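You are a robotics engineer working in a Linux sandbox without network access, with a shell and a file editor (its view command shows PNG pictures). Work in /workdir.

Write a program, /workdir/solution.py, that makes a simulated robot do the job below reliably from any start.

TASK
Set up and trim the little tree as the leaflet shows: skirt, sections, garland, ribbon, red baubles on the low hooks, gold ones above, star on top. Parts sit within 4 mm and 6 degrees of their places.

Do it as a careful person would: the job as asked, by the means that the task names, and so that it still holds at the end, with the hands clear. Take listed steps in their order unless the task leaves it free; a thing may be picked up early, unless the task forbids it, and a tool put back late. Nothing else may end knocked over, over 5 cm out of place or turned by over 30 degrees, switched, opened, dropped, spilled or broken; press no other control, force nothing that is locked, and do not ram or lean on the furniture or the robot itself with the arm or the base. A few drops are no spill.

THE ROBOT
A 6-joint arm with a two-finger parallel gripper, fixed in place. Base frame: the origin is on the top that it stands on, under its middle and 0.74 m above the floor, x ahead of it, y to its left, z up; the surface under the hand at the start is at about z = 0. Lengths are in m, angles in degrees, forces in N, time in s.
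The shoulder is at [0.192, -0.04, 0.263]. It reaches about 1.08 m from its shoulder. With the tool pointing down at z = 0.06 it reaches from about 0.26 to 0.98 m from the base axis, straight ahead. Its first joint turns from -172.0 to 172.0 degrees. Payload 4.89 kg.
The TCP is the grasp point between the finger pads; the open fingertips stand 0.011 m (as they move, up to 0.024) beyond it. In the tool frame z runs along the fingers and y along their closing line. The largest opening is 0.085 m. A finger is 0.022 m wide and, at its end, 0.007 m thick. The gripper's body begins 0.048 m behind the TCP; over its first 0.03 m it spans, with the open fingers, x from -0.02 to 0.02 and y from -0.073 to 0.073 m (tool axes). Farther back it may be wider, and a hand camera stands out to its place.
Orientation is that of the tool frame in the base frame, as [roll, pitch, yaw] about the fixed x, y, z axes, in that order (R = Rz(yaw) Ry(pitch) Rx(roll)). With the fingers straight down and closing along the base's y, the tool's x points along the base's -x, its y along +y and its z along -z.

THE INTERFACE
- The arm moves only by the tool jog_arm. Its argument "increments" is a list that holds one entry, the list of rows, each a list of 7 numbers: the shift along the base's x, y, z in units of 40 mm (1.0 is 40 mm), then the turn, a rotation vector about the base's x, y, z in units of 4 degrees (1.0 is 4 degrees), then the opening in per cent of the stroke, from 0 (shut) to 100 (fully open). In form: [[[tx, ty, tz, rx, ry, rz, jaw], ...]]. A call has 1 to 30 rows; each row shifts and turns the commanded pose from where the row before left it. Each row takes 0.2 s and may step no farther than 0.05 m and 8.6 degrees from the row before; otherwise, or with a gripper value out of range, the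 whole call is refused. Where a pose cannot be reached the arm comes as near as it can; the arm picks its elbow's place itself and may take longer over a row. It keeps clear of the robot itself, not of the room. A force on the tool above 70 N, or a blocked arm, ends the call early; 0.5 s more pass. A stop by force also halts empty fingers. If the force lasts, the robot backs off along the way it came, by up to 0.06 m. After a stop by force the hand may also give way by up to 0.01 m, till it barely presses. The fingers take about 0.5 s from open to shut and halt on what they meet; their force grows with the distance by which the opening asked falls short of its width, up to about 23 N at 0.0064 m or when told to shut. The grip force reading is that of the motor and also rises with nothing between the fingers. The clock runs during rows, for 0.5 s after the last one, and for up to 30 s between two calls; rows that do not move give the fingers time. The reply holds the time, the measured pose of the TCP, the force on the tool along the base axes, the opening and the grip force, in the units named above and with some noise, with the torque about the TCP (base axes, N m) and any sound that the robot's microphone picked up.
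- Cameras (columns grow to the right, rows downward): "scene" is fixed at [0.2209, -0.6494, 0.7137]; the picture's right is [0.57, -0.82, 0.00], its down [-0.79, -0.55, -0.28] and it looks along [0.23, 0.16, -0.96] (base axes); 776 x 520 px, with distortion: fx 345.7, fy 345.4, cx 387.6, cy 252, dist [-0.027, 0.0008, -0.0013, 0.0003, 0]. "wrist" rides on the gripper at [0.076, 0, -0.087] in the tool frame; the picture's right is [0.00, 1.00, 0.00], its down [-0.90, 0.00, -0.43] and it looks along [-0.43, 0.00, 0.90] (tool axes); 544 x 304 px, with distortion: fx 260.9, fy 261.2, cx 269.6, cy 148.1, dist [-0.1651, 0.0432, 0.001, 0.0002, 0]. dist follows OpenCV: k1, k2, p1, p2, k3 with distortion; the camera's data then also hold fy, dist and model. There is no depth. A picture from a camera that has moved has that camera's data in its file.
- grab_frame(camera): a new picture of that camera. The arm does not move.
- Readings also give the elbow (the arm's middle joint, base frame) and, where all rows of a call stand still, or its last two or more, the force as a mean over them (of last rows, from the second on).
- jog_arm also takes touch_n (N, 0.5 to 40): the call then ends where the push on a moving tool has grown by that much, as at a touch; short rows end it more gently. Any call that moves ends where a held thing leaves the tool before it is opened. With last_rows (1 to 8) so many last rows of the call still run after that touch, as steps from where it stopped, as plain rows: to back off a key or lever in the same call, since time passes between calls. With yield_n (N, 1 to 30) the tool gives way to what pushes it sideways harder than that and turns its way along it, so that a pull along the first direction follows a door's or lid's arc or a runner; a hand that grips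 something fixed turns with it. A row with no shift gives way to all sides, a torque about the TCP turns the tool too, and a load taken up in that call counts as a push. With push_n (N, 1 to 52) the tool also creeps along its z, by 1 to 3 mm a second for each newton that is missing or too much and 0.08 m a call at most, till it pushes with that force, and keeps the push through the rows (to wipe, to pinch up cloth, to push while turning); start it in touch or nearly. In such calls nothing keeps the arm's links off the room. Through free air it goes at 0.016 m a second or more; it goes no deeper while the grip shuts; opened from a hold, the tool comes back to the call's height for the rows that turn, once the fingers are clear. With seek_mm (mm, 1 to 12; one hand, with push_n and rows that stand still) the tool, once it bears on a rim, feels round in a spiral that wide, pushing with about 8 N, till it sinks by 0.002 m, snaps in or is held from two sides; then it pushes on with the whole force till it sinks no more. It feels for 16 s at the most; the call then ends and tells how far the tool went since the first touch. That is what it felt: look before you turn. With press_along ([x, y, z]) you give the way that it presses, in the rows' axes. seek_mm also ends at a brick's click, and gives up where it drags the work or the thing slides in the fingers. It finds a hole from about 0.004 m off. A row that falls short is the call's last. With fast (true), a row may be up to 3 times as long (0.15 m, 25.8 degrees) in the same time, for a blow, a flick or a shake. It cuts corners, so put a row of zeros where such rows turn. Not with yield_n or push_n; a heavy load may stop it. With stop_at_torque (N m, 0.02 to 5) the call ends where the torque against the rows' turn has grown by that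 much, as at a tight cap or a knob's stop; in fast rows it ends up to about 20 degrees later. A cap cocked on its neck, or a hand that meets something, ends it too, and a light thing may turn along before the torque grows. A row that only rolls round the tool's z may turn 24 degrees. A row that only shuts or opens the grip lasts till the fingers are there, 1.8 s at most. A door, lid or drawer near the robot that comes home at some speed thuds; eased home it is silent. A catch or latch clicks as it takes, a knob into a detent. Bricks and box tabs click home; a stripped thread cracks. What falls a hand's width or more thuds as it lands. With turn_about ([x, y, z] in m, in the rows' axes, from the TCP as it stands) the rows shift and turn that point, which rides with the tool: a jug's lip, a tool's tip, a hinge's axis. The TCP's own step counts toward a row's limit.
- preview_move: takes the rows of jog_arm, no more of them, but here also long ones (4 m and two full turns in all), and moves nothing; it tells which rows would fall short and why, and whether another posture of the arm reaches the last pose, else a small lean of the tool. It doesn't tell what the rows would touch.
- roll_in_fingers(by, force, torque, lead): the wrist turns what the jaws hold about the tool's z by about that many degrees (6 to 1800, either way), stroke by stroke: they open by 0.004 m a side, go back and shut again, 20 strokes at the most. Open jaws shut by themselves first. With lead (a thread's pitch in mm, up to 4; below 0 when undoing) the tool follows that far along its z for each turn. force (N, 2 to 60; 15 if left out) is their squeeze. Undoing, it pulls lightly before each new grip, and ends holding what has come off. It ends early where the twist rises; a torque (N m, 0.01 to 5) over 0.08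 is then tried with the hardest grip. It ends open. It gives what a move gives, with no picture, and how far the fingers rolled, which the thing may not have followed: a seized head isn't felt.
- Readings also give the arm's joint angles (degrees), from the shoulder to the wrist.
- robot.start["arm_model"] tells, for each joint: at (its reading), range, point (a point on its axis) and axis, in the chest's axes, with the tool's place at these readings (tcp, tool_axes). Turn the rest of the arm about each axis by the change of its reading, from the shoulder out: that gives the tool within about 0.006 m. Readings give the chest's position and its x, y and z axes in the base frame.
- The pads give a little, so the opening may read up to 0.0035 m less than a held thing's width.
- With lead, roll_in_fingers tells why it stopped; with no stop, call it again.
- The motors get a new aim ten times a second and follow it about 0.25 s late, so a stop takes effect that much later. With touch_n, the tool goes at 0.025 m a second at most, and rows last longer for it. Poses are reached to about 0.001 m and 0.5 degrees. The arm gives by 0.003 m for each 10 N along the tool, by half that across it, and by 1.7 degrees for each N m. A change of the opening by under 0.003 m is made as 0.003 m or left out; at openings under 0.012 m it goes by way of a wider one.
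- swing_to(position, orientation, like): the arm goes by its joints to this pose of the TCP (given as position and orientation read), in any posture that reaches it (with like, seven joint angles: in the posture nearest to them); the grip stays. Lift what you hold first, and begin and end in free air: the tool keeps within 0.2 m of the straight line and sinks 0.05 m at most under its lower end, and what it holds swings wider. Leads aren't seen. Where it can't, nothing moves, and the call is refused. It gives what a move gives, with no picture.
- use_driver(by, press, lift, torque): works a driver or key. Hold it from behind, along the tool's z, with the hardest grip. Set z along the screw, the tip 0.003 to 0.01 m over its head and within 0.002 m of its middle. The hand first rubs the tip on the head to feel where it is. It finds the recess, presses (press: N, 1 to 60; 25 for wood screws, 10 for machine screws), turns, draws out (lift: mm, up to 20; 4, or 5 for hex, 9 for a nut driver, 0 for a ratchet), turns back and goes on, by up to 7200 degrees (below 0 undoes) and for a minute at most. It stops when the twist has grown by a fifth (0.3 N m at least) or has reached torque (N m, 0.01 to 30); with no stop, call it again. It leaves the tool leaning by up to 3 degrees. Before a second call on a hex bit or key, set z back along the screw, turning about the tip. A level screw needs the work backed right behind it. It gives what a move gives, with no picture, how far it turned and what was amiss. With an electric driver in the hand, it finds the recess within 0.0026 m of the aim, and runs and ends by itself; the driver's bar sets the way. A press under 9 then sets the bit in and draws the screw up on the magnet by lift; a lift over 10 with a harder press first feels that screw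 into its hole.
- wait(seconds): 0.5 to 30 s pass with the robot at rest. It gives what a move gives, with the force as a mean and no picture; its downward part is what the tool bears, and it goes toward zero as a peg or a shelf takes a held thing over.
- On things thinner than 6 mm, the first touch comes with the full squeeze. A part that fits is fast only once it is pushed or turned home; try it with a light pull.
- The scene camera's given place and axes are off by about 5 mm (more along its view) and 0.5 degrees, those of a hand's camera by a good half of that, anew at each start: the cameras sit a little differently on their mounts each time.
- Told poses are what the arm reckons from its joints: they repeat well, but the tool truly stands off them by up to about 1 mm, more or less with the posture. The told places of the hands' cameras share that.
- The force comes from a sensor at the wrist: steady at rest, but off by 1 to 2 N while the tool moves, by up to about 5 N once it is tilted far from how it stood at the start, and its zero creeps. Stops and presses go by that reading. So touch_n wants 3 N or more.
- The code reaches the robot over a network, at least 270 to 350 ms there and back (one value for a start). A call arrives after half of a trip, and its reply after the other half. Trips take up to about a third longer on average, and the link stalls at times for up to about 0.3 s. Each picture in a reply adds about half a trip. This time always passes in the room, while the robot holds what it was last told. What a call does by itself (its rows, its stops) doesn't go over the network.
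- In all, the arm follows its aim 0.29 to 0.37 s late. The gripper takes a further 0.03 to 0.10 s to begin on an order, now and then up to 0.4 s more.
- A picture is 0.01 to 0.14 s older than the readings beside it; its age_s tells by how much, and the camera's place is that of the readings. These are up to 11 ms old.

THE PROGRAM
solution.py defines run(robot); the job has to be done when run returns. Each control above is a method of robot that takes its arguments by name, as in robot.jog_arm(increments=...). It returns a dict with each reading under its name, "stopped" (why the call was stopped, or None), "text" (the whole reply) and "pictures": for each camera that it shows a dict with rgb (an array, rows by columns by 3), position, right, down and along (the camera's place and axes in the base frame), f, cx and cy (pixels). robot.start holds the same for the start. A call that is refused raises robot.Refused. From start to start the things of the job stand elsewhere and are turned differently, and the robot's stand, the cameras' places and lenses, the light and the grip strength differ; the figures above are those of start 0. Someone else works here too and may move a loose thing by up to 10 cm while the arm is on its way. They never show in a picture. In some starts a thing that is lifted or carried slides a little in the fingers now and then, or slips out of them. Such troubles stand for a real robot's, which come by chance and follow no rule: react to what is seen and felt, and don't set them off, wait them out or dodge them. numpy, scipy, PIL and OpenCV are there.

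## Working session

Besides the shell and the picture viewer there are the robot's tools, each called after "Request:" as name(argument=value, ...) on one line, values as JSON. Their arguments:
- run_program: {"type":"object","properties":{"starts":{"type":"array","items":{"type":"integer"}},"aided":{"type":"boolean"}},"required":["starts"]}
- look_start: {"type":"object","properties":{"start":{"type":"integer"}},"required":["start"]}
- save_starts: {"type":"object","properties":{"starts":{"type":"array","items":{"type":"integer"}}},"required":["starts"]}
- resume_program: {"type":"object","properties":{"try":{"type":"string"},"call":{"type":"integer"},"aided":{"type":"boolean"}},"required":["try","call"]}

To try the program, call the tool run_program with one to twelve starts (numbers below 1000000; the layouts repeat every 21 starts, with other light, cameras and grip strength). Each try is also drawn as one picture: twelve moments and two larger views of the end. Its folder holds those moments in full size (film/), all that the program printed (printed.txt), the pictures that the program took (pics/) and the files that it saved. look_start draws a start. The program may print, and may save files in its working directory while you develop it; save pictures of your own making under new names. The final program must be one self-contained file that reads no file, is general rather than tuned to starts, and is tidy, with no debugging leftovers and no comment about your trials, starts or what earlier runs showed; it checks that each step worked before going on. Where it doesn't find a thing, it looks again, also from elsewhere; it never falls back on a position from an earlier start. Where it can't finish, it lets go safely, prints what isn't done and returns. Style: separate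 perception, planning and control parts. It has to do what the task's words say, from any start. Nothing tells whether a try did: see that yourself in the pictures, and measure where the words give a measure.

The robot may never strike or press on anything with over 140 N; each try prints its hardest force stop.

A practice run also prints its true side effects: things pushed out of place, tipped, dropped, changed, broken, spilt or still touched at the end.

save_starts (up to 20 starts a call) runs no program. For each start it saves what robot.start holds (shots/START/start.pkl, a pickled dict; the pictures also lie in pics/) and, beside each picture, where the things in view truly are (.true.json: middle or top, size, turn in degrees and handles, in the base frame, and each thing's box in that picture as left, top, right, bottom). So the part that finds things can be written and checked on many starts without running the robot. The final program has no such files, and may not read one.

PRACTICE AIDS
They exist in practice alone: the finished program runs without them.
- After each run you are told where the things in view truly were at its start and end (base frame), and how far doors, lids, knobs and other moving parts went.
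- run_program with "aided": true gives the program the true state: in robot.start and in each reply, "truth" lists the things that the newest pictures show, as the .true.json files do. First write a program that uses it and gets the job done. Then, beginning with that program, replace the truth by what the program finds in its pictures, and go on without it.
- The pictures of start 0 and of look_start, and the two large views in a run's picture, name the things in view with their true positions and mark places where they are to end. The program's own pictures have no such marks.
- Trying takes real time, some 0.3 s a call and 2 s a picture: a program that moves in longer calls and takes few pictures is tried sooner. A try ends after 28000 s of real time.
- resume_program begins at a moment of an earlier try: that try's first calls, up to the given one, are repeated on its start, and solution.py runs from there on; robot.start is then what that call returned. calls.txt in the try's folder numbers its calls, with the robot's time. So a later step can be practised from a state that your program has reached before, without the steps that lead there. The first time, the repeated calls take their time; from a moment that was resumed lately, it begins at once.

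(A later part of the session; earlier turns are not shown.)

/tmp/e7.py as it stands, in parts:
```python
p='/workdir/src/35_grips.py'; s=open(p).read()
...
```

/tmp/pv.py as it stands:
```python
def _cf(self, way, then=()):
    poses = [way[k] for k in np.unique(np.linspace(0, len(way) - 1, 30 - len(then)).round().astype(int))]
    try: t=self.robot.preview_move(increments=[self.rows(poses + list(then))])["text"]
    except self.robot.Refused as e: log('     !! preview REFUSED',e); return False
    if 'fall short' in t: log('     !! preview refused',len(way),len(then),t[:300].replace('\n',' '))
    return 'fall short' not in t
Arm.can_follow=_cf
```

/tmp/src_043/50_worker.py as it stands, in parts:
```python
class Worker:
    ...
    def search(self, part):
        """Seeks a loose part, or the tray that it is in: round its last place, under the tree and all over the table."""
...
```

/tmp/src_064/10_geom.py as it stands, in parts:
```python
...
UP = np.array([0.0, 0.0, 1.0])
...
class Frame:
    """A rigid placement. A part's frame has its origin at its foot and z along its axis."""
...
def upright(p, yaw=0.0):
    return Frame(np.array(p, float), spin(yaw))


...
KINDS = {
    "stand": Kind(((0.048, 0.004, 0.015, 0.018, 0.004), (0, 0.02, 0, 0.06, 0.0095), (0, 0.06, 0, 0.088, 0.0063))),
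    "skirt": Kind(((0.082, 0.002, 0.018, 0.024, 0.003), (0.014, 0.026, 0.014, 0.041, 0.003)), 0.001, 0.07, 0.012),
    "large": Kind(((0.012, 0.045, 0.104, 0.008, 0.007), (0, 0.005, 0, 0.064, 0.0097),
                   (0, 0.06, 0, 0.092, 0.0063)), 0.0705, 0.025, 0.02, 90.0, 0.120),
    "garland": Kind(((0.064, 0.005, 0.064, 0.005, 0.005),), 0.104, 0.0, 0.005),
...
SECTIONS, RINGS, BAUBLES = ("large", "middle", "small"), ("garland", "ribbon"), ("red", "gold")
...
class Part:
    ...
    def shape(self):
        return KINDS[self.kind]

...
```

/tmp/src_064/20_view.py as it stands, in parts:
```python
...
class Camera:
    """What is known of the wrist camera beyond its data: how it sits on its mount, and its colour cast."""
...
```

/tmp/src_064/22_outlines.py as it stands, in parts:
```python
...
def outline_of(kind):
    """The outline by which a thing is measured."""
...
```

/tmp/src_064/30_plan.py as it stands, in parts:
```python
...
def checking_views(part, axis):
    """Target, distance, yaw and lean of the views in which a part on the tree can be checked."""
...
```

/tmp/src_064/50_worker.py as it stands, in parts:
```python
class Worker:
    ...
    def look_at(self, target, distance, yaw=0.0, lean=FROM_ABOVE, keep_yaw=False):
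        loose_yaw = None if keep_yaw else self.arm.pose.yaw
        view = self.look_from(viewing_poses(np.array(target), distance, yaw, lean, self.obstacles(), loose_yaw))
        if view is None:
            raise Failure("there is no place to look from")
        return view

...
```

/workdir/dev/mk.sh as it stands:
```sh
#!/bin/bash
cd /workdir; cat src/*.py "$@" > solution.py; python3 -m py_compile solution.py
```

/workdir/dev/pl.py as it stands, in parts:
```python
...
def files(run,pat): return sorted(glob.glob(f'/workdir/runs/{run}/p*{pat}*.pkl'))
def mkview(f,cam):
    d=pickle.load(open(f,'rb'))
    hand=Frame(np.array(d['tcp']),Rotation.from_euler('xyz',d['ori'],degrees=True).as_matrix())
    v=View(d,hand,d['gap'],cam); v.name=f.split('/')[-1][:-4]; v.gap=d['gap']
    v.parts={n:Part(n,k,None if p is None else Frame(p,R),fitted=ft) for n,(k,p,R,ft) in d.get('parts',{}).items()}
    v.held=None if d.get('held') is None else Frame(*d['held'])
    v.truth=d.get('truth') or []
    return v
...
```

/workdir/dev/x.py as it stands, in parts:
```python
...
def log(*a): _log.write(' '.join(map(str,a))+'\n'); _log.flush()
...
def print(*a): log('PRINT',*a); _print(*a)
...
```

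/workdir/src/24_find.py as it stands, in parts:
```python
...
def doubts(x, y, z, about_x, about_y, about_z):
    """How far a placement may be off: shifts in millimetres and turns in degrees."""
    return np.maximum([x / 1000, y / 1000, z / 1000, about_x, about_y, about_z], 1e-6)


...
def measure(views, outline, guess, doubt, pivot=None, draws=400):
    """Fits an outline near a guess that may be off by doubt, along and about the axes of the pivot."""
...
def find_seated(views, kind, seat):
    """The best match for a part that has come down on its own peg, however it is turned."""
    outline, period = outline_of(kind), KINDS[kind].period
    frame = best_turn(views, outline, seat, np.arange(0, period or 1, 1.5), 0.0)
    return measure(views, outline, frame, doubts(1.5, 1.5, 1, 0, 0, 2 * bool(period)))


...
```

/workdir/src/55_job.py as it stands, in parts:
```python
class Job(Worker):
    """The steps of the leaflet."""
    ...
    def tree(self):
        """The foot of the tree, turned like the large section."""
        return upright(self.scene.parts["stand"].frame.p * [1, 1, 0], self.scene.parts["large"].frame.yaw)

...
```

```bash
cd /workdir && python3 - <<'E'
import glob,re,numpy as np
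seen=set()
for f in sorted(glob.glob('runs/*/log.txt')):
    L=open(f).read().split('\n'); cur=None; tree=None
    for l in L:
        if l.startswith('== '): cur=l.split()[1]
        m=re.search(r'fix (skirt|large|tree) OK \S+ \[([^\]]*)\]',l)
        if m and 'change' not in l:
            v=np.array(m.group(2).split(),float)
            if m.group(1)=='large' and v[2]>0.06 or m.group(1)=='tree': tree=v
        m=re.search(r'NOTE slip at \[([^\]]*)\] from \[([^\]]*)\]',l)
        if m:
            a,b=(np.array(g.split(),float) for g in m.groups())
            key=(cur,round(a[0],2),round(a[1],2))
            if key in seen: continue
            seen.add(key)
            print(f.split('/')[1].ljust(14),cur.ljust(8),'z %.2f'%a[2],'from origin %.2f'%np.linalg.norm((a-b)[:2]),'to tree %s'%('%.3f'%np.linalg.norm((a-tree)[:2]) if tree is not None else '-'))
E
grep -h -A1 "small_stack_check_place" runs/05[0156]_*/log.txt runs/061*/log.txt | grep "fix small" | awk '{print $4}' | tr '\n' ' '; echo; grep -hE "seated\? star|loose star" runs/065_start{5,8}/log.txt | cut -c1-100; ls runs | tr '\n' ' ' | cut -c1-1500
```

```text
025_start14    ribbon   z 0.28 from origin 0.45 to tree 0.040
025_start26    middle   z 0.23 from origin 0.08 to tree 0.164
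028_start30    gold     z 0.09 from origin 0.04 to tree 0.228
028_start35    red      z 0.26 from origin 0.02 to tree 0.172
028_start37    red      z 0.23 from origin 0.05 to tree 0.238
028_start38    red      z 0.07 from origin 0.08 to tree 0.220
029_start30    red      z 0.14 from origin 0.15 to tree 0.157
029_start30    gold     z 0.12 from origin 0.04 to tree 0.185
029_start30    star     z 0.36 from origin 0.06 to tree 0.282
029_start35    red      z 0.07 from origin 0.07 to tree 0.203
029_start37    red      z 0.32 from origin 0.24 to tree 0.076
029_start38    red      z 0.14 from origin 0.02 to tree 0.211
029_start38    gold     z 0.13 from origin 0.09 to tree 0.202
029_start38    star     z 0.27 from origin 0.16 to tree 0.158
032_start30    red      z 0.12 from origin 0.11 to tree 0.155
032_start37    red      z 0.32 from origin 0.27 to tree 0.138
032_start39    red      z 0.32 from origin 0.15 to tree 0.183
032_start39    gold     z 0.16 from origin 0.24 to tree 0.223
032_start39    star     z 0.15 from origin 0.07 to tree 0.277
032_start40    red      z 0.20 from origin 0.09 to tree 0.249
032_start40    gold     z 0.32 from origin 0.09 to tree 0.180
032_start40    star     z 0.36 from origin 0.07 to tree 0.236
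032_start42    garland  z 0.24 from origin 0.11 to tree 0.267
032_start42    red      z 0.28 from origin 0.19 to tree 0.125
032_start42    gold     z 0.13 from origin 0.02 to tree 0.158
032_start42    star     z 0.22 from origin 0.10 to tree 0.212
033_start48    gold     z 0.09 from origin 0.08 to tree 0.196
033_start56    red      z 0.06 from origin 0.03 to tree 0.168
033_start56    red      z 0.09 from origin 0.39 to tree 0.142
033_start61    ribbon   z 0.05 from origin 0.04 to tree 0.435
038_start56    large    z 0.20 from origin 0.06 to tree -
039_start62    star     z 0.15 from origin 0.10 to tree 0.281
039_start63    middle   z 0.14 from origin 0.00 to tree 0.224
039_start67    skirt    z 0.18 from origin 0.10 to tree -
039_start70    large    z 0.20 from origin 0.09 to tree -
039_start70    ribbon   z 0.13 from origin 0.11 to tree 0.449
039_start70    red      z 0.06 from origin 0.38 to tree 0.134
042_start94    middle   z 0.25 from origin 0.05 to tree 0.238
042_start94    red      z 0.48 from origin 0.12 to tree 0.227
042_start94    gold     z 0.08 from origin 0.04 to tree 0.202
042_start94    star     z 0.24 from origin 0.17 to tree 0.187
042_start95    garland  z 0.11 from origin 0.05 to tree 0.165
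042_start95    red      z 0.12 from origin 0.02 to tree 0.184
042_start95    gold     z 0.15 from origin 0.28 to tree 0.210
042_start95    star     z 0.24 from origin 0.15 to tree 0.151
043_start100   red      z 0.40 from origin 0.06 to tree 0.138
043_start101   garland  z 0.32 from origin 0.04 to tree 0.207
043_start101   red      z 0.16 from origin 0.02 to tree 0.194
043_start101   gold     z 0.20 from origin 0.03 to tree 0.225
043_start101   star     z 0.22 from origin 0.14 to tree 0.171
043_start102   red      z 0.24 from origin 0.33 to tree 0.163
043_start102   gold     z 0.12 from origin 0.02 to tree 0.221
043_start102   star     z 0.17 from origin 0.08 to tree 0.266
043_start103   red      z 0.15 from origin 0.07 to tree 0.234
043_start103   red      z 0.09 from origin 0.04 to tree 0.195
043_start103   gold     z 0.12 from origin 0.27 to tree 0.249
043_start96    large    z 0.20 from origin 0.05 to tree -
043_start96    red      z 0.36 from origin 0.13 to tree 0.179
043_start96    gold     z 0.20 from origin 0.09 to tree 0.210
043_start97    gold     z 0.20 from origin 0.09 to tree 0.181
043_start98    red      z 0.07 from origin 0.07 to tree 0.204
043_start98    gold     z 0.36 from origin 0.23 to tree 0.068
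043_start99    red      z 0.28 from origin 0.12 to tree 0.184
043_start99    gold     z 0.14 from origin 0.10 to tree 0.193
043_start99    star     z 0.33 from origin 0.12 to tree 0.230
044_start104   skirt    z 0.16 from origin 0.05 to tree -
044_start104   large    z 0.21 from origin 0.15 to tree -
044_start104   middle   z 0.20 from origin 0.00 to tree 0.275
044_start104   ribbon   z 0.19 from origin 0.10 to tree 0.428
044_start104   small    z 0.38 from origin 0.44 to tree 0.051
044_start105   skirt    z 0.11 from origin 0.01 to tree -
044_start105   garland  z 0.18 from origin 0.10 to tree 0.184
044_start105   middle   z 0.18 from origin 0.01 to tree 0.230
044_start105   ribbon   z 0.28 from origin 0.31 to tree 0.145
044_start105   small    z 0.38 from origin 0.42 to tree 0.053
045_start106   skirt    z 0.17 from origin 0.03 to tree -
045_start106   large    z 0.21 from origin 0.11 to tree -
045_start107   skirt    z 0.18 from origin 0.13 to tree -
045_start107   large    z 0.19 from origin 0.03 to tree -
045_start108   skirt    z 0.18 from origin 0.14 to tree -
045_start108   large    z 0.20 from origin 0.13 to tree -
045_start108   garland  z 0.23 from origin 0.09 to tree 0.263
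045_start108   middle   z 0.30 from origin 0.25 to tree 0.030
045_start109   skirt    z 0.17 from origin 0.04 to tree -
045_start109   skirt    z 0.19 from origin 0.10 to tree -
045_start109   skirt    z 0.08 from origin 0.00 to tree -
045_start109   large    z 0.20 from origin 0.06 to tree -
045_start109   garland  z 0.19 from origin 0.13 to tree 0.164
045_start109   middle   z 0.25 from origin 0.05 to tree 0.271
045_start109   ribbon   z 0.19 from origin 0.04 to tree 0.422
045_start109   ribbon   z 0.18 from origin 0.10 to tree 0.386
045_start110   skirt    z 0.18 from origin 0.10 to tree -
045_start110   large    z 0.21 from origin 0.14 to tree -
045_start110   garland  z 0.12 from origin 0.09 to tree 0.280
045_start110   middle   z 0.25 from origin 0.09 to tree 0.154
045_start110   ribbon   z 0.13 from origin 0.06 to tree 0.414
045_start110   ribbon   z 0.19 from origin 0.13 to tree 0.336
045_start110   ribbon   z 0.21 from origin 0.13 to tree 0.272
045_start110   small    z 0.22 from origin 0.14 to tree 0.319
045_start110   small    z 0.19 from origin 0.09 to tree 0.281
045_start110   small    z 0.20 from origin 0.02 to tree 0.304
045_start111   large    z 0.20 from origin 0.03 to tree -
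045_start111   garland  z 0.15 from origin 0.06 to tree 0.180
045_start111   middle   z 0.18 from origin 0.04 to tree 0.267
045_start111   ribbon   z 0.18 from origin 0.13 to tree 0.349
045_start111   ribbon   z 0.16 from origin 0.10 to tree 0.345
045_start111   ribbon   z 0.17 from origin 0.10 to tree 0.293
045_start111   small    z 0.24 from origin 0.17 to tree 0.284
045_start111   small    z 0.29 from origin 0.14 to tree 0.180
046_start112   skirt    z 0.18 from origin 0.12 to tree -
046_start112   large    z 0.22 from origin 0.34 to tree -
046_start112   garland  z 0.19 from origin 0.15 to tree 0.071
046_start112   middle   z 0.28 from origin 0.03 to tree 0.245
046_start112   ribbon   z 0.24 from origin 0.06 to tree 0.432
046_start112   small    z 0.40 from origin 0.44 to tree 0.019
046_start113   skirt    z 0.18 from origin 0.15 to tree -
046_start113   large    z 0.22 from origin 0.25 to tree -
046_start113   garland  z 0.24 from origin 0.09 to tree 0.106
046_start113   middle   z 0.25 from origin 0.11 to tree 0.132
046_start113   ribbon   z 0.21 from origin 0.02 to tree 0.442
046_start113   small    z 0.28 from origin 0.26 to tree 0.238
0.30/91 0.23/91 0.18/91 0.19/91 0.26/91 0.17/91 0.23/91 0.22/91 0.26/91 0.23/91 0.17/91 0.17/91 0.22/91 0.18/91 0.20/91 0.20/91 0.29/91 0.23/91 0.22/91 0.19/91 0.18/91 0.20/91 0.17/91 0.25/91 0.23/91 0.15/91 0.25/91 0.21/91 0.20/91 0.25/91 0.22/91 0.18/91 0.19/91 0.15/91 0.23/91 0.18/91 0.23/91 0.23/91 0.24/91 0.16/91 0.24/91 0.25/91 0.32/91 0.23/91 0.24/91 0.15/91 0.25/91 
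     seated? star 0.30/176 merit 0.27 err 0 2 -1 y0 tilt 0/0
     loose star? 0.31/181 merit 0.28 err 0 1 -1 y-0 tilt 1/0
     seated? star 0.34/317 merit 0.32 err 1 1 -0 y-0 tilt 0/0
     loose star? 0.34/319 merit 0.32 err 1 1 -1 y-1 tilt 2/0
     seated? star 0.28/171 merit 0.25 err 1 1 0 y-0 tilt 0/0
     loose star? 0.31/175 merit 0.28 err 2 1 -0 y-1 tilt 2/0
     seated? star 0.31/279 merit 0.29 err 1 1 -0 y1 tilt 0/0
     loose star? 0.29/280 merit 0.27 err 1 1 -1 y-1 tilt 2/0
     seated? star 0.41/132 merit 0.35 err 1 1 -0 y-6 tilt 0/0
     loose star? 0.38/132 merit 0.33 err 1 0 -2 y-5 tilt 2/0
     seated? star 0.40/175 merit 0.36 err 1 1 0 y-1 tilt 0/0
     loose star? 0.40/171 merit 0.36 err 1 2 0 y-1 tilt 1/0
002_start0 003_start0 004_start0 005_start0 006_start1 007_start1 008_start1 009_start1 010_start1 011_start1 012_start1 013_start0 013_start13 013_start14 013_start4 014_start1 015_start0 015_start13 015_start14 015_start19 015_start2 015_start3 016_start13 017_start14 018_start14 019_start0 019_start13 019_start14 019_start9 020_start9 021_start9 022_start14 023_start22 023_start23 023_start24 023_start25 023_start26 023_start27 023_start28 023_start29 023_start31 023_start32 023_start33 023_start36 024_start19 024_start22 024_start27 024_start28 025_start14 025_start19 025_start26 025_start27 025_start7 025_start9 026_start9 027_start9 028_start30 028_start35 028_start37 028_start38 029_start30 029_start35 029_start37 029_start38 030_start35 031_start35 032_start30 032_start35 032_start37 032_start39 032_start40 032_start42 033_start43 033_start46 033_start48 033_start49 033_start51 033_start55 033_start56 033_start61 034_start56 035_start55 036_start51 037_start0 038_start40 038_start43 038_start51 038_start55 038_start56 038_start61 039_start62 039_start63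 039_start64 039_start67 039_start69 039_start70 039_start72 039_start76 039_start77 039_start82 040_start84 040_start85 040_start86 040_start87 040_start88 040_start89 040_start90 040_start91 040_start92 040_start93 042_start94 042_start95 043_start100 043_start101 043_start102 043_start103 043_start96 043_start97 043_start98 043_start99 044_start104 044_start105 045_start106 045_start107 045_start108 045_start109 045_Traceback (most recent call last):
  File "<stdin>", line 17, in <module>
AttributeError: 'NoneType' object has no attribute 'ljust'
```

```bash
cd /workdir && cat > /tmp/nobaub.py <<'E'

Job.ORDER=tuple(k for k in Job.ORDER if k not in BAUBLES); Job.check_baubles=lambda s:None
E
cat > /tmp/pegdata.py <<'E'

_stack=Job.stack; _did=set()
def pegneg(self,part,seat):
    for st in checking_views(replace(part,frame=seat),seat.p): self.look_at(*st)
def pegpos(self,part,seat):
    for st in checking_views(replace(part,frame=seat),seat.p): self.look_at(*st)
def _st(self,part):
    first=part.kind not in _did and part.kind in ('middle','small','star'); _did.add(part.kind)
    seat=upright(self.tree(part.shape.seat*UP),self.tree.yaw)
    if first: pegneg(self,part,seat)
    _stack(self,part)
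    if first: pegpos(self,part,seat)
Job.stack=_st
E
dev/mk.sh dev/x.py /tmp/pv.py /tmp/nobaub.py /tmp/pegdata.py
```

```text
(no output)
```

Request:
run_program(starts=[3019,2,5,8,3013,3016], aided=true)

```text
start 3019: the program ran to its end; ended at 798 s after 350 calls; force stops 0; side effects: none; picture: runs/066_start3019/film.png
truly, at the start (base frame, m): little tree stand middle [0.352, -0.475, 0.047], turned 102.0 degrees; large tree section middle [0.392, -0.902, 0.047], turned 95.0 degrees; mini red bauble middle [0.238, -0.261, 0.034], turned 107.0 degrees; mini red bauble middle [0.225, -0.217, 0.034], turned 107.0 degrees; small tree section middle [0.466, -0.041, 0.05], turned 90.0 degrees; mini gold bauble middle [0.208, -0.318, 0.034], turned 107.0 degrees; wired bead garland middle [0.22, -0.649, 0.005], turned 87.0 degrees; mini gold bauble middle [0.194, -0.274, 0.034], turned 107.0 degrees; mini gold bauble middle [0.181, -0.23, 0.034], turned 107.0 degrees; middle tree section middle [0.425, -0.285, 0.044], turned 90.0 degrees; wired ribbon hoop middle [0.302, -0.043, 0.009], turned 75.0 degrees; star topper middle [0.189, -0.176, 0.049], turned 107.0 degrees; little tree skirt middle [0.416, -0.661, 0.022], turned 79.0 degrees; bauble holder middle [0.216, -0.268, 0.014], turned 107.0 degrees
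truly, at the end (base frame, m): mini red bauble middle [0.265, -0.349, 0.034], turned 107.0 degrees; mini red bauble middle [0.252, -0.305, 0.034], turned 107.0 degrees; large tree section middle [0.352, -0.475, 0.117], turned 120.0 degrees; mini red bauble middle [0.238, -0.261, 0.034], turned 107.0 degrees; mini red bauble middle [0.225, -0.217, 0.034], turned 107.0 degrees; small tree section middle [0.352, -0.474, 0.262], turned 83.0 degrees; mini gold bauble middle [0.221, -0.362, 0.034], turned 107.0 degrees; mini gold bauble middle [0.208, -0.318, 0.034], turned 107.0 degrees; wired bead garland middle [0.352, -0.475, 0.11], turned 178.0 degrees; mini gold bauble middle [0.194, -0.274, 0.034], turned 107.0 degrees; mini gold bauble middle [0.181, -0.23, 0.034], turned 107.0 degrees; middle tree section middle [0.352, -0.474, 0.188], turned 121.0 degrees; wired ribbon hoop middle [0.351, -0.474, 0.184], turned -163.0 degrees; star topper middle [0.352, -0.474, 0.333], turned 29.0 degrees; little tree skirt middle [0.351, -0.476, 0.023], turned 83.0 degrees
Trouble: the ribbon slipped out of the fingers.
Not in place: red bauble 1, red bauble 2, red bauble 3, red bauble 4, gold bauble 1, gold bauble 2, gold bauble 3, gold bauble 4.

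start 2: the program ran to its end; ended at 671 s after 299 calls; force stops 0; side effects: none; picture: runs/066_start2/film.png
truly, at the start (base frame, m): little tree stand middle [0.313, -0.489, 0.047], turned 90.0 degrees; mini red bauble middle [0.213, -0.383, 0.034], turned 89.0 degrees; mini red bauble middle [0.214, -0.337, 0.034], turned 89.0 degrees; large tree section middle [0.304, -0.887, 0.047], turned 93.0 degrees; mini red bauble middle [0.215, -0.291, 0.034], turned 89.0 degrees; mini red bauble middle [0.216, -0.245, 0.034], turned 89.0 degrees; small tree section middle [0.474, -0.066, 0.05], turned 96.0 degrees; mini gold bauble middle [0.167, -0.382, 0.034], turned 89.0 degrees; mini gold bauble middle [0.168, -0.336, 0.034], turned 89.0 degrees; wired bead garland middle [0.205, -0.665, 0.005], turned 90.0 degrees; mini gold bauble middle [0.169, -0.29, 0.034], turned 89.0 degrees; mini gold bauble middle [0.17, -0.244, 0.034], turned 89.0 degrees; middle tree section middle [0.388, -0.286, 0.044], turned 82.0 degrees; wired ribbon hoop middle [0.225, -0.013, 0.009], turned 56.0 degrees; star topper middle [0.194, -0.195, 0.049], turned 89.0 degrees; little tree skirt middle [0.432, -0.662, 0.022], turned 97.0 degrees
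truly, at the end (base frame, m): mini red bauble middle [0.213, -0.383, 0.034], turned 89.0 degrees; mini red bauble middle [0.214, -0.338, 0.034], turned 89.0 degrees; large tree section middle [0.313, -0.489, 0.117], turned 91.0 degrees; mini red bauble middle [0.215, -0.292, 0.034], turned 89.0 degrees; mini red bauble middle [0.216, -0.246, 0.034], turned 89.0 degrees; small tree section middle [0.312, -0.489, 0.262], turned 98.0 degrees; mini gold bauble middle [0.167, -0.383, 0.034], turned 89.0 degrees; mini gold bauble middle [0.168, -0.337, 0.034], turned 89.0 degrees; wired bead garland middle [0.313, -0.49, 0.109], turned 91.0 degrees; mini gold bauble middle [0.169, -0.291, 0.034], turned 89.0 degrees; mini gold bauble middle [0.17, -0.245, 0.034], turned 89.0 degrees; middle tree section middle [0.313, -0.489, 0.188], turned 91.0 degrees; wired ribbon hoop middle [0.312, -0.488, 0.184], turned 42.0 degrees; star topper middle [0.313, -0.489, 0.333], turned -90.0 degrees; little tree skirt middle [0.312, -0.49, 0.023], turned 99.0 degrees; bauble holder middle [0.192, -0.291, 0.014], turned 89.0 degrees
Not in place: red bauble 1, red bauble 2, red bauble 3, red bauble 4, gold bauble 1, gold bauble 2, gold bauble 3, gold bauble 4.

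start 5: the program ran to its end; ended at 640 s after 295 calls; force stops 0; side effects: none; picture: runs/066_start5/film.png
truly, at the start (base frame, m): little tree stand middle [0.333, -0.499, 0.047], turned 120.0 degrees; mini red bauble middle [0.265, -0.37, 0.034], turned 98.0 degrees; mini red bauble middle [0.259, -0.324, 0.034], turned 98.0 degrees; large tree section middle [0.305, -0.907, 0.047], turned 74.0 degrees; mini red bauble middle [0.252, -0.279, 0.034], turned 98.0 degrees; mini red bauble middle [0.246, -0.233, 0.034], turned 98.0 degrees; small tree section middle [0.448, -0.071, 0.05], turned 92.0 degrees; mini gold bauble middle [0.219, -0.376, 0.034], turned 98.0 degrees; mini gold bauble middle [0.213, -0.33, 0.034], turned 98.0 degrees; wired bead garland middle [0.21, -0.665, 0.005], turned 90.0 degrees; mini gold bauble middle [0.207, -0.285, 0.034], turned 98.0 degrees; mini gold bauble middle [0.201, -0.239, 0.034], turned 98.0 degrees; middle tree section middle [0.432, -0.281, 0.044], turned 87.0 degrees; wired ribbon hoop middle [0.22, -0.042, 0.009], turned 98.0 degrees; star topper middle [0.217, -0.187, 0.049], turned 98.0 degrees; little tree skirt middle [0.435, -0.675, 0.022], turned 90.0 degrees
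truly, at the end (base frame, m): mini red bauble middle [0.265, -0.37, 0.034], turned 98.0 degrees; mini red bauble middle [0.259, -0.324, 0.034], turned 98.0 degrees; large tree section middle [0.333, -0.499, 0.117], turned 90.0 degrees; mini red bauble middle [0.252, -0.279, 0.034], turned 98.0 degrees; mini red bauble middle [0.246, -0.233, 0.034], turned 98.0 degrees; small tree section middle [0.333, -0.499, 0.262], turned 98.0 degrees; mini gold bauble middle [0.219, -0.376, 0.034], turned 98.0 degrees; mini gold bauble middle [0.213, -0.33, 0.034], turned 98.0 degrees; wired bead garland middle [0.333, -0.497, 0.109], turned -121.0 degrees; mini gold bauble middle [0.207, -0.285, 0.034], turned 98.0 degrees; mini gold bauble middle [0.201, -0.239, 0.034], turned 98.0 degrees; middle tree section middle [0.333, -0.499, 0.188], turned 90.0 degrees; wired ribbon hoop middle [0.333, -0.498, 0.184], turned -23.0 degrees; star topper middle [0.333, -0.499, 0.333], turned -1.0 degrees; little tree skirt middle [0.332, -0.5, 0.023], turned 89.0 degrees
Not in place: red bauble 1, red bauble 2, red bauble 3, red bauble 4, gold bauble 1, gold bauble 2, gold bauble 3, gold bauble 4.

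start 8: the program ran to its end; ended at 731 s after 318 calls; force stops 0; side effects: none; picture: runs/066_start8/film.png
truly, at the start (base frame, m): little tree stand middle [0.303, -0.505, 0.047], turned 80.0 degrees; mini red bauble middle [0.139, -0.387, 0.034], turned 66.0 degrees; mini red bauble middle [0.157, -0.345, 0.034], turned 66.0 degrees; large tree section middle [0.355, -0.887, 0.047], turned 95.0 degrees; mini red bauble middle [0.176, -0.302, 0.034], turned 66.0 degrees; mini red bauble middle [0.194, -0.26, 0.034], turned 66.0 degrees; small tree section middle [0.465, -0.054, 0.05], turned 93.0 degrees; mini gold bauble middle [0.097, -0.368, 0.034], turned 66.0 degrees; mini gold bauble middle [0.115, -0.326, 0.034], turned 66.0 degrees; wired bead garland middle [0.21, -0.665, 0.005], turned 90.0 degrees; mini gold bauble middle [0.133, -0.284, 0.034], turned 66.0 degrees; mini gold bauble middle [0.152, -0.242, 0.034], turned 66.0 degrees; middle tree section middle [0.381, -0.27, 0.044], turned 88.0 degrees; wired ribbon hoop middle [0.28, -0.069, 0.009], turned 73.0 degrees; star topper middle [0.193, -0.205, 0.049], turned 66.0 degrees; little tree skirt middle [0.435, -0.675, 0.022], turned 90.0 degrees
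truly, at the end (base frame, m): mini red bauble middle [0.139, -0.387, 0.034], turned 66.0 degrees; mini red bauble middle [0.157, -0.345, 0.034], turned 66.0 degrees; large tree section middle [0.303, -0.505, 0.117], turned 100.0 degrees; mini red bauble middle [0.176, -0.302, 0.034], turned 66.0 degrees; mini red bauble middle [0.194, -0.26, 0.034], turned 66.0 degrees; small tree section middle [0.302, -0.505, 0.262], turned 93.0 degrees; mini gold bauble middle [0.097, -0.368, 0.034], turned 66.0 degrees; mini gold bauble middle [0.115, -0.326, 0.034], turned 66.0 degrees; wired bead garland middle [0.303, -0.505, 0.109], turned 100.0 degrees; mini gold bauble middle [0.133, -0.284, 0.034], turned 66.0 degrees; mini gold bauble middle [0.152, -0.242, 0.034], turned 66.0 degrees; middle tree section middle [0.302, -0.505, 0.188], turned 100.0 degrees; wired ribbon hoop middle [0.302, -0.504, 0.184], turned 69.0 degrees; star topper middle [0.302, -0.505, 0.333], turned 97.0 degrees; little tree skirt middle [0.302, -0.506, 0.023], turned 95.0 degrees
Not in place: red bauble 1, red bauble 2, red bauble 3, red bauble 4, gold bauble 1, gold bauble 2, gold bauble 3, gold bauble 4.

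start 3013: the program ran to its end; ended at 676 s after 300 calls; force stops 0; side effects: none; picture: runs/066_start3013/film.png
truly, at the start (base frame, m): little tree stand middle [0.292, -0.516, 0.047], turned 94.0 degrees; mini red bauble middle [0.248, -0.354, 0.034], turned 92.0 degrees; mini red bauble middle [0.247, -0.308, 0.034], turned 92.0 degrees; large tree section middle [0.309, -0.918, 0.047], turned 88.0 degrees; mini red bauble middle [0.245, -0.262, 0.034], turned 92.0 degrees; mini red bauble middle [0.244, -0.216, 0.034], turned 92.0 degrees; small tree section middle [0.451, -0.084, 0.05], turned 97.0 degrees; mini gold bauble middle [0.202, -0.355, 0.034], turned 92.0 degrees; mini gold bauble middle [0.201, -0.309, 0.034], turned 92.0 degrees; wired bead garland middle [0.25, -0.672, 0.005], turned 99.0 degrees; mini gold bauble middle [0.199, -0.263, 0.034], turned 92.0 degrees; mini gold bauble middle [0.198, -0.217, 0.034], turned 92.0 degrees; middle tree section middle [0.416, -0.302, 0.044], turned 84.0 degrees; wired ribbon hoop middle [0.296, -0.003, 0.009], turned 98.0 degrees; star topper middle [0.219, -0.166, 0.049], turned 92.0 degrees; little tree skirt middle [0.454, -0.669, 0.022], turned 96.0 degrees
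truly, at the end (base frame, m): mini red bauble middle [0.248, -0.353, 0.034], turned 92.0 degrees; mini red bauble middle [0.247, -0.307, 0.034], turned 92.0 degrees; large tree section middle [0.292, -0.516, 0.117], turned 110.0 degrees; mini red bauble middle [0.245, -0.261, 0.034], turned 92.0 degrees; mini red bauble middle [0.244, -0.215, 0.034], turned 92.0 degrees; small tree section middle [0.292, -0.516, 0.262], turned 103.0 degrees; mini gold bauble middle [0.202, -0.354, 0.034], turned 92.0 degrees; mini gold bauble middle [0.201, -0.308, 0.034], turned 92.0 degrees; wired bead garland middle [0.291, -0.516, 0.11], turned 104.0 degrees; mini gold bauble middle [0.199, -0.262, 0.034], turned 92.0 degrees; mini gold bauble middle [0.198, -0.216, 0.034], turned 92.0 degrees; middle tree section middle [0.292, -0.516, 0.188], turned 110.0 degrees; wired ribbon hoop middle [0.292, -0.516, 0.184], turned 54.0 degrees; star topper middle [0.292, -0.516, 0.333], turned 20.0 degrees; little tree skirt middle [0.293, -0.517, 0.023], turned 95.0 degrees
Not in place: red bauble 1, red bauble 2, red bauble 3, red bauble 4, gold bauble 1, gold bauble 2, gold bauble 3, gold bauble 4.

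start 3016: the program ran to its end; ended at 659 s after 315 calls; force stops 0; side effects: none; picture: runs/066_start3016/film.png
truly, at the start (base frame, m): little tree stand middle [0.281, -0.497, 0.047], turned 66.0 degrees; mini red bauble middle [0.195, -0.348, 0.034], turned 72.0 degrees; mini red bauble middle [0.209, -0.304, 0.034], turned 72.0 degrees; large tree section middle [0.37, -0.919, 0.047], turned 87.0 degrees; mini red bauble middle [0.224, -0.26, 0.034], turned 72.0 degrees; mini red bauble middle [0.238, -0.216, 0.034], turned 72.0 degrees; small tree section middle [0.459, -0.058, 0.05], turned 104.0 degrees; mini gold bauble middle [0.152, -0.334, 0.034], turned 72.0 degrees; mini gold bauble middle [0.166, -0.29, 0.034], turned 72.0 degrees; wired bead garland middle [0.23, -0.681, 0.005], turned 81.0 degrees; mini gold bauble middle [0.18, -0.246, 0.034], turned 72.0 degrees; mini gold bauble middle [0.194, -0.202, 0.034], turned 72.0 degrees; middle tree section middle [0.43, -0.29, 0.044], turned 90.0 degrees; wired ribbon hoop middle [0.202, -0.036, 0.009], turned 65.0 degrees; star topper middle [0.231, -0.162, 0.049], turned 72.0 degrees; little tree skirt middle [0.435, -0.675, 0.022], turned 90.0 degrees
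truly, at the end (base frame, m): mini red bauble middle [0.195, -0.348, 0.034], turned 72.0 degrees; mini red bauble middle [0.209, -0.304, 0.034], turned 72.0 degrees; large tree section middle [0.219, -0.496, 0.117], turned 100.0 degrees; mini red bauble middle [0.224, -0.26, 0.034], turned 72.0 degrees; mini red bauble middle [0.238, -0.216, 0.034], turned 72.0 degrees; small tree section middle [0.22, -0.496, 0.262], turned 91.0 degrees; mini gold bauble middle [0.152, -0.334, 0.034], turned 72.0 degrees; mini gold bauble middle [0.166, -0.29, 0.034], turned 72.0 degrees; wired bead garland middle [0.22, -0.494, 0.11], turned 106.0 degrees; mini gold bauble middle [0.18, -0.246, 0.034], turned 72.0 degrees; mini gold bauble middle [0.194, -0.202, 0.034], turned 72.0 degrees; middle tree section middle [0.219, -0.495, 0.188], turned 99.0 degrees; wired ribbon hoop middle [0.219, -0.495, 0.184], turned 63.0 degrees; star topper middle [0.219, -0.495, 0.333], turned 99.0 degrees; little tree skirt middle [0.218, -0.496, 0.023], turned 88.0 degrees
Not in place: red bauble 1, red bauble 2, red bauble 3, red bauble 4, gold bauble 1, gold bauble 2, gold bauble 3, gold bauble 4.
```

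```bash
cd /workdir && dev/mk.sh && cat > /tmp/t40.py <<'E'
exec(open('/workdir/dev/pl.py').read())
from multiprocessing import Pool
def load(run,pat):
    fs=files(run,pat); d=pickle.load(open(fs[0],'rb')); cam=Camera(Frame(*d['mount']),d['white'])
    return [mkview(f,cam) for f in fs]
rod=outline_of('tipped')[:32]
def job(a):
    run,kind,w=a; V=load(run,f'{kind}_*peg{w}'); P=V[0].parts
    seat=upright(P['stand'].frame.p*[1,1,0]+KINDS[kind].seat*UP,P['large'].frame.yaw)
    out=[]
    for vs in (V[:2],V[:3],V):
        f=find_seated(vs,kind,seat); out.append('%.2f/%.0f'%(f.share,f.sought))
    if kind=='small':
        for name,o in (('rod',rod),('tipped',outline_of('tipped'))):
            out.append(name)
            for vs in ([V[0]],[V[1]],[V[2]],[V[3]],V[:3]):
                f=measure(vs,o,seat,doubts(1.5,1.5,1,0,0,0)); out.append('%.2f/%.0f'%(f.share,f.sought))
    return ' '.join([kind,w,run[9:].ljust(5)]+out)
runs=[os.path.basename(r) for r in sorted(glob.glob('/workdir/runs/066_*'))]
with Pool(6) as p:
    for l in p.map(job,[(r,k,w) for k in ('middle','small','star') for w in ('pos','neg') for r in runs]): print(l)
E
sed -i '1i import os' /tmp/t40.py; nproc; time python3 /tmp/t40.py
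```

```text
2
middle pos 2     0.83/96 0.77/144 0.69/192
middle pos 3013  0.76/74 0.76/115 0.75/160
middle pos 3016  0.70/96 0.68/144 0.67/183
middle pos 3019  0.87/72 0.89/108 0.85/144
middle pos 5     0.54/72 0.49/120 0.45/168
middle pos 8     0.69/96 0.66/144 0.62/192
middle neg 2     0.44/96 0.30/144 0.23/192
middle neg 3013  0.31/72 0.22/108 0.18/144
middle neg 3016  0.31/72 0.22/108 0.16/144
middle neg 3019  0.32/72 0.22/108 0.18/144
middle neg 5     0.24/96 0.17/144 0.13/192
middle neg 8     0.30/72 0.20/108 0.16/144
small pos 2     0.17/182 0.21/273 0.20/364 rod 0.73/27 0.99/27 0.81/27 0.92/27 0.74/81 tipped 0.51/52 0.62/57 0.62/52 0.66/52 0.55/156
small pos 3013  0.25/182 0.26/273 0.26/364 rod 0.77/26 0.99/26 0.86/26 0.86/26 0.87/78 tipped 0.61/51 0.72/51 0.56/51 0.57/51 0.57/153
small pos 3016  0.27/182 0.26/273 0.24/364 rod 0.80/26 0.99/26 0.88/26 0.96/26 0.89/78 tipped 0.60/51 0.65/51 0.53/56 0.60/56 0.59/153
small pos 3019  0.20/182 0.23/273 0.21/364 rod 0.43/27 0.99/27 0.90/27 0.94/27 0.74/81 tipped 0.49/52 0.65/52 0.61/52 0.65/52 0.53/156
small pos 5     0.10/182 0.19/273 0.19/364 rod 0.69/27 0.97/27 0.44/27 0.82/27 0.69/81 tipped 0.50/57 0.63/57 0.50/57 0.59/57 0.44/171
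small pos 8     0.25/182 0.23/273 0.22/364 rod 0.78/26 0.96/26 0.66/26 0.88/26 0.77/78 tipped 0.53/56 0.59/56 0.49/56 0.61/51 0.49/168
small neg 2     0.06/182 0.07/273 0.07/364 rod 0.35/27 0.00/27 0.00/27 0.00/27 0.12/81 tipped 0.18/52 0.00/52 0.01/57 0.01/52 0.06/161
small neg 3013  0.09/182 0.08/273 0.08/364 rod 0.37/23 0.00/26 0.01/26 0.00/26 0.11/75 tipped 0.18/48 0.00/51 0.00/51 0.00/51 0.06/150
small neg 3016  0.08/182 0.07/273 0.07/364 rod 0.00/26 0.00/23 0.00/23 0.00/26 0.00/72 tipped 0.00/51 0.00/48 0.01/48 0.03/56 0.00/147
small neg 3019  0.11/182 0.09/273 0.10/364 rod 0.34/18 0.00/18 0.00/16 0.00/18 0.12/52 tipped 0.14/43 0.00/43 0.00/41 0.00/43 0.05/127
small neg 5     0.07/182 0.07/273 0.06/364 rod 0.25/21 0.00/23 0.02/23 0.00/22 0.08/70 tipped 0.10/51 0.00/53 0.01/53 0.01/52 0.04/155
small neg 8     0.10/182 0.07/273 0.08/364 rod 0.19/24 0.00/25 0.00/26 0.00/26 0.06/75 tipped 0.09/54 0.00/55 0.00/56 0.00/56 0.03/165
star pos 2     0.39/154 0.41/203 0.43/252
star pos 3013  0.41/150 0.38/203 0.39/256
star pos 3016  0.27/98 0.28/155 0.37/212
star pos 3019  0.40/99 0.46/155 0.41/212
star pos 5     0.31/158 0.27/207 0.27/256
star pos 8     0.38/154 0.41/203 0.38/265
star neg 2     0.02/98 0.01/155 0.01/212
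star neg 3013  0.06/98 0.05/155 0.04/212
star neg 3016  0.03/98 0.03/155 0.02/212
star neg 3019  0.03/98 0.02/155 0.04/212
star neg 5     0.02/98 0.01/155 0.01/212
star neg 8     0.02/98 0.01/155 0.02/213
real	0m10.954s
user	0m21.004s
sys	0m0.326s
```

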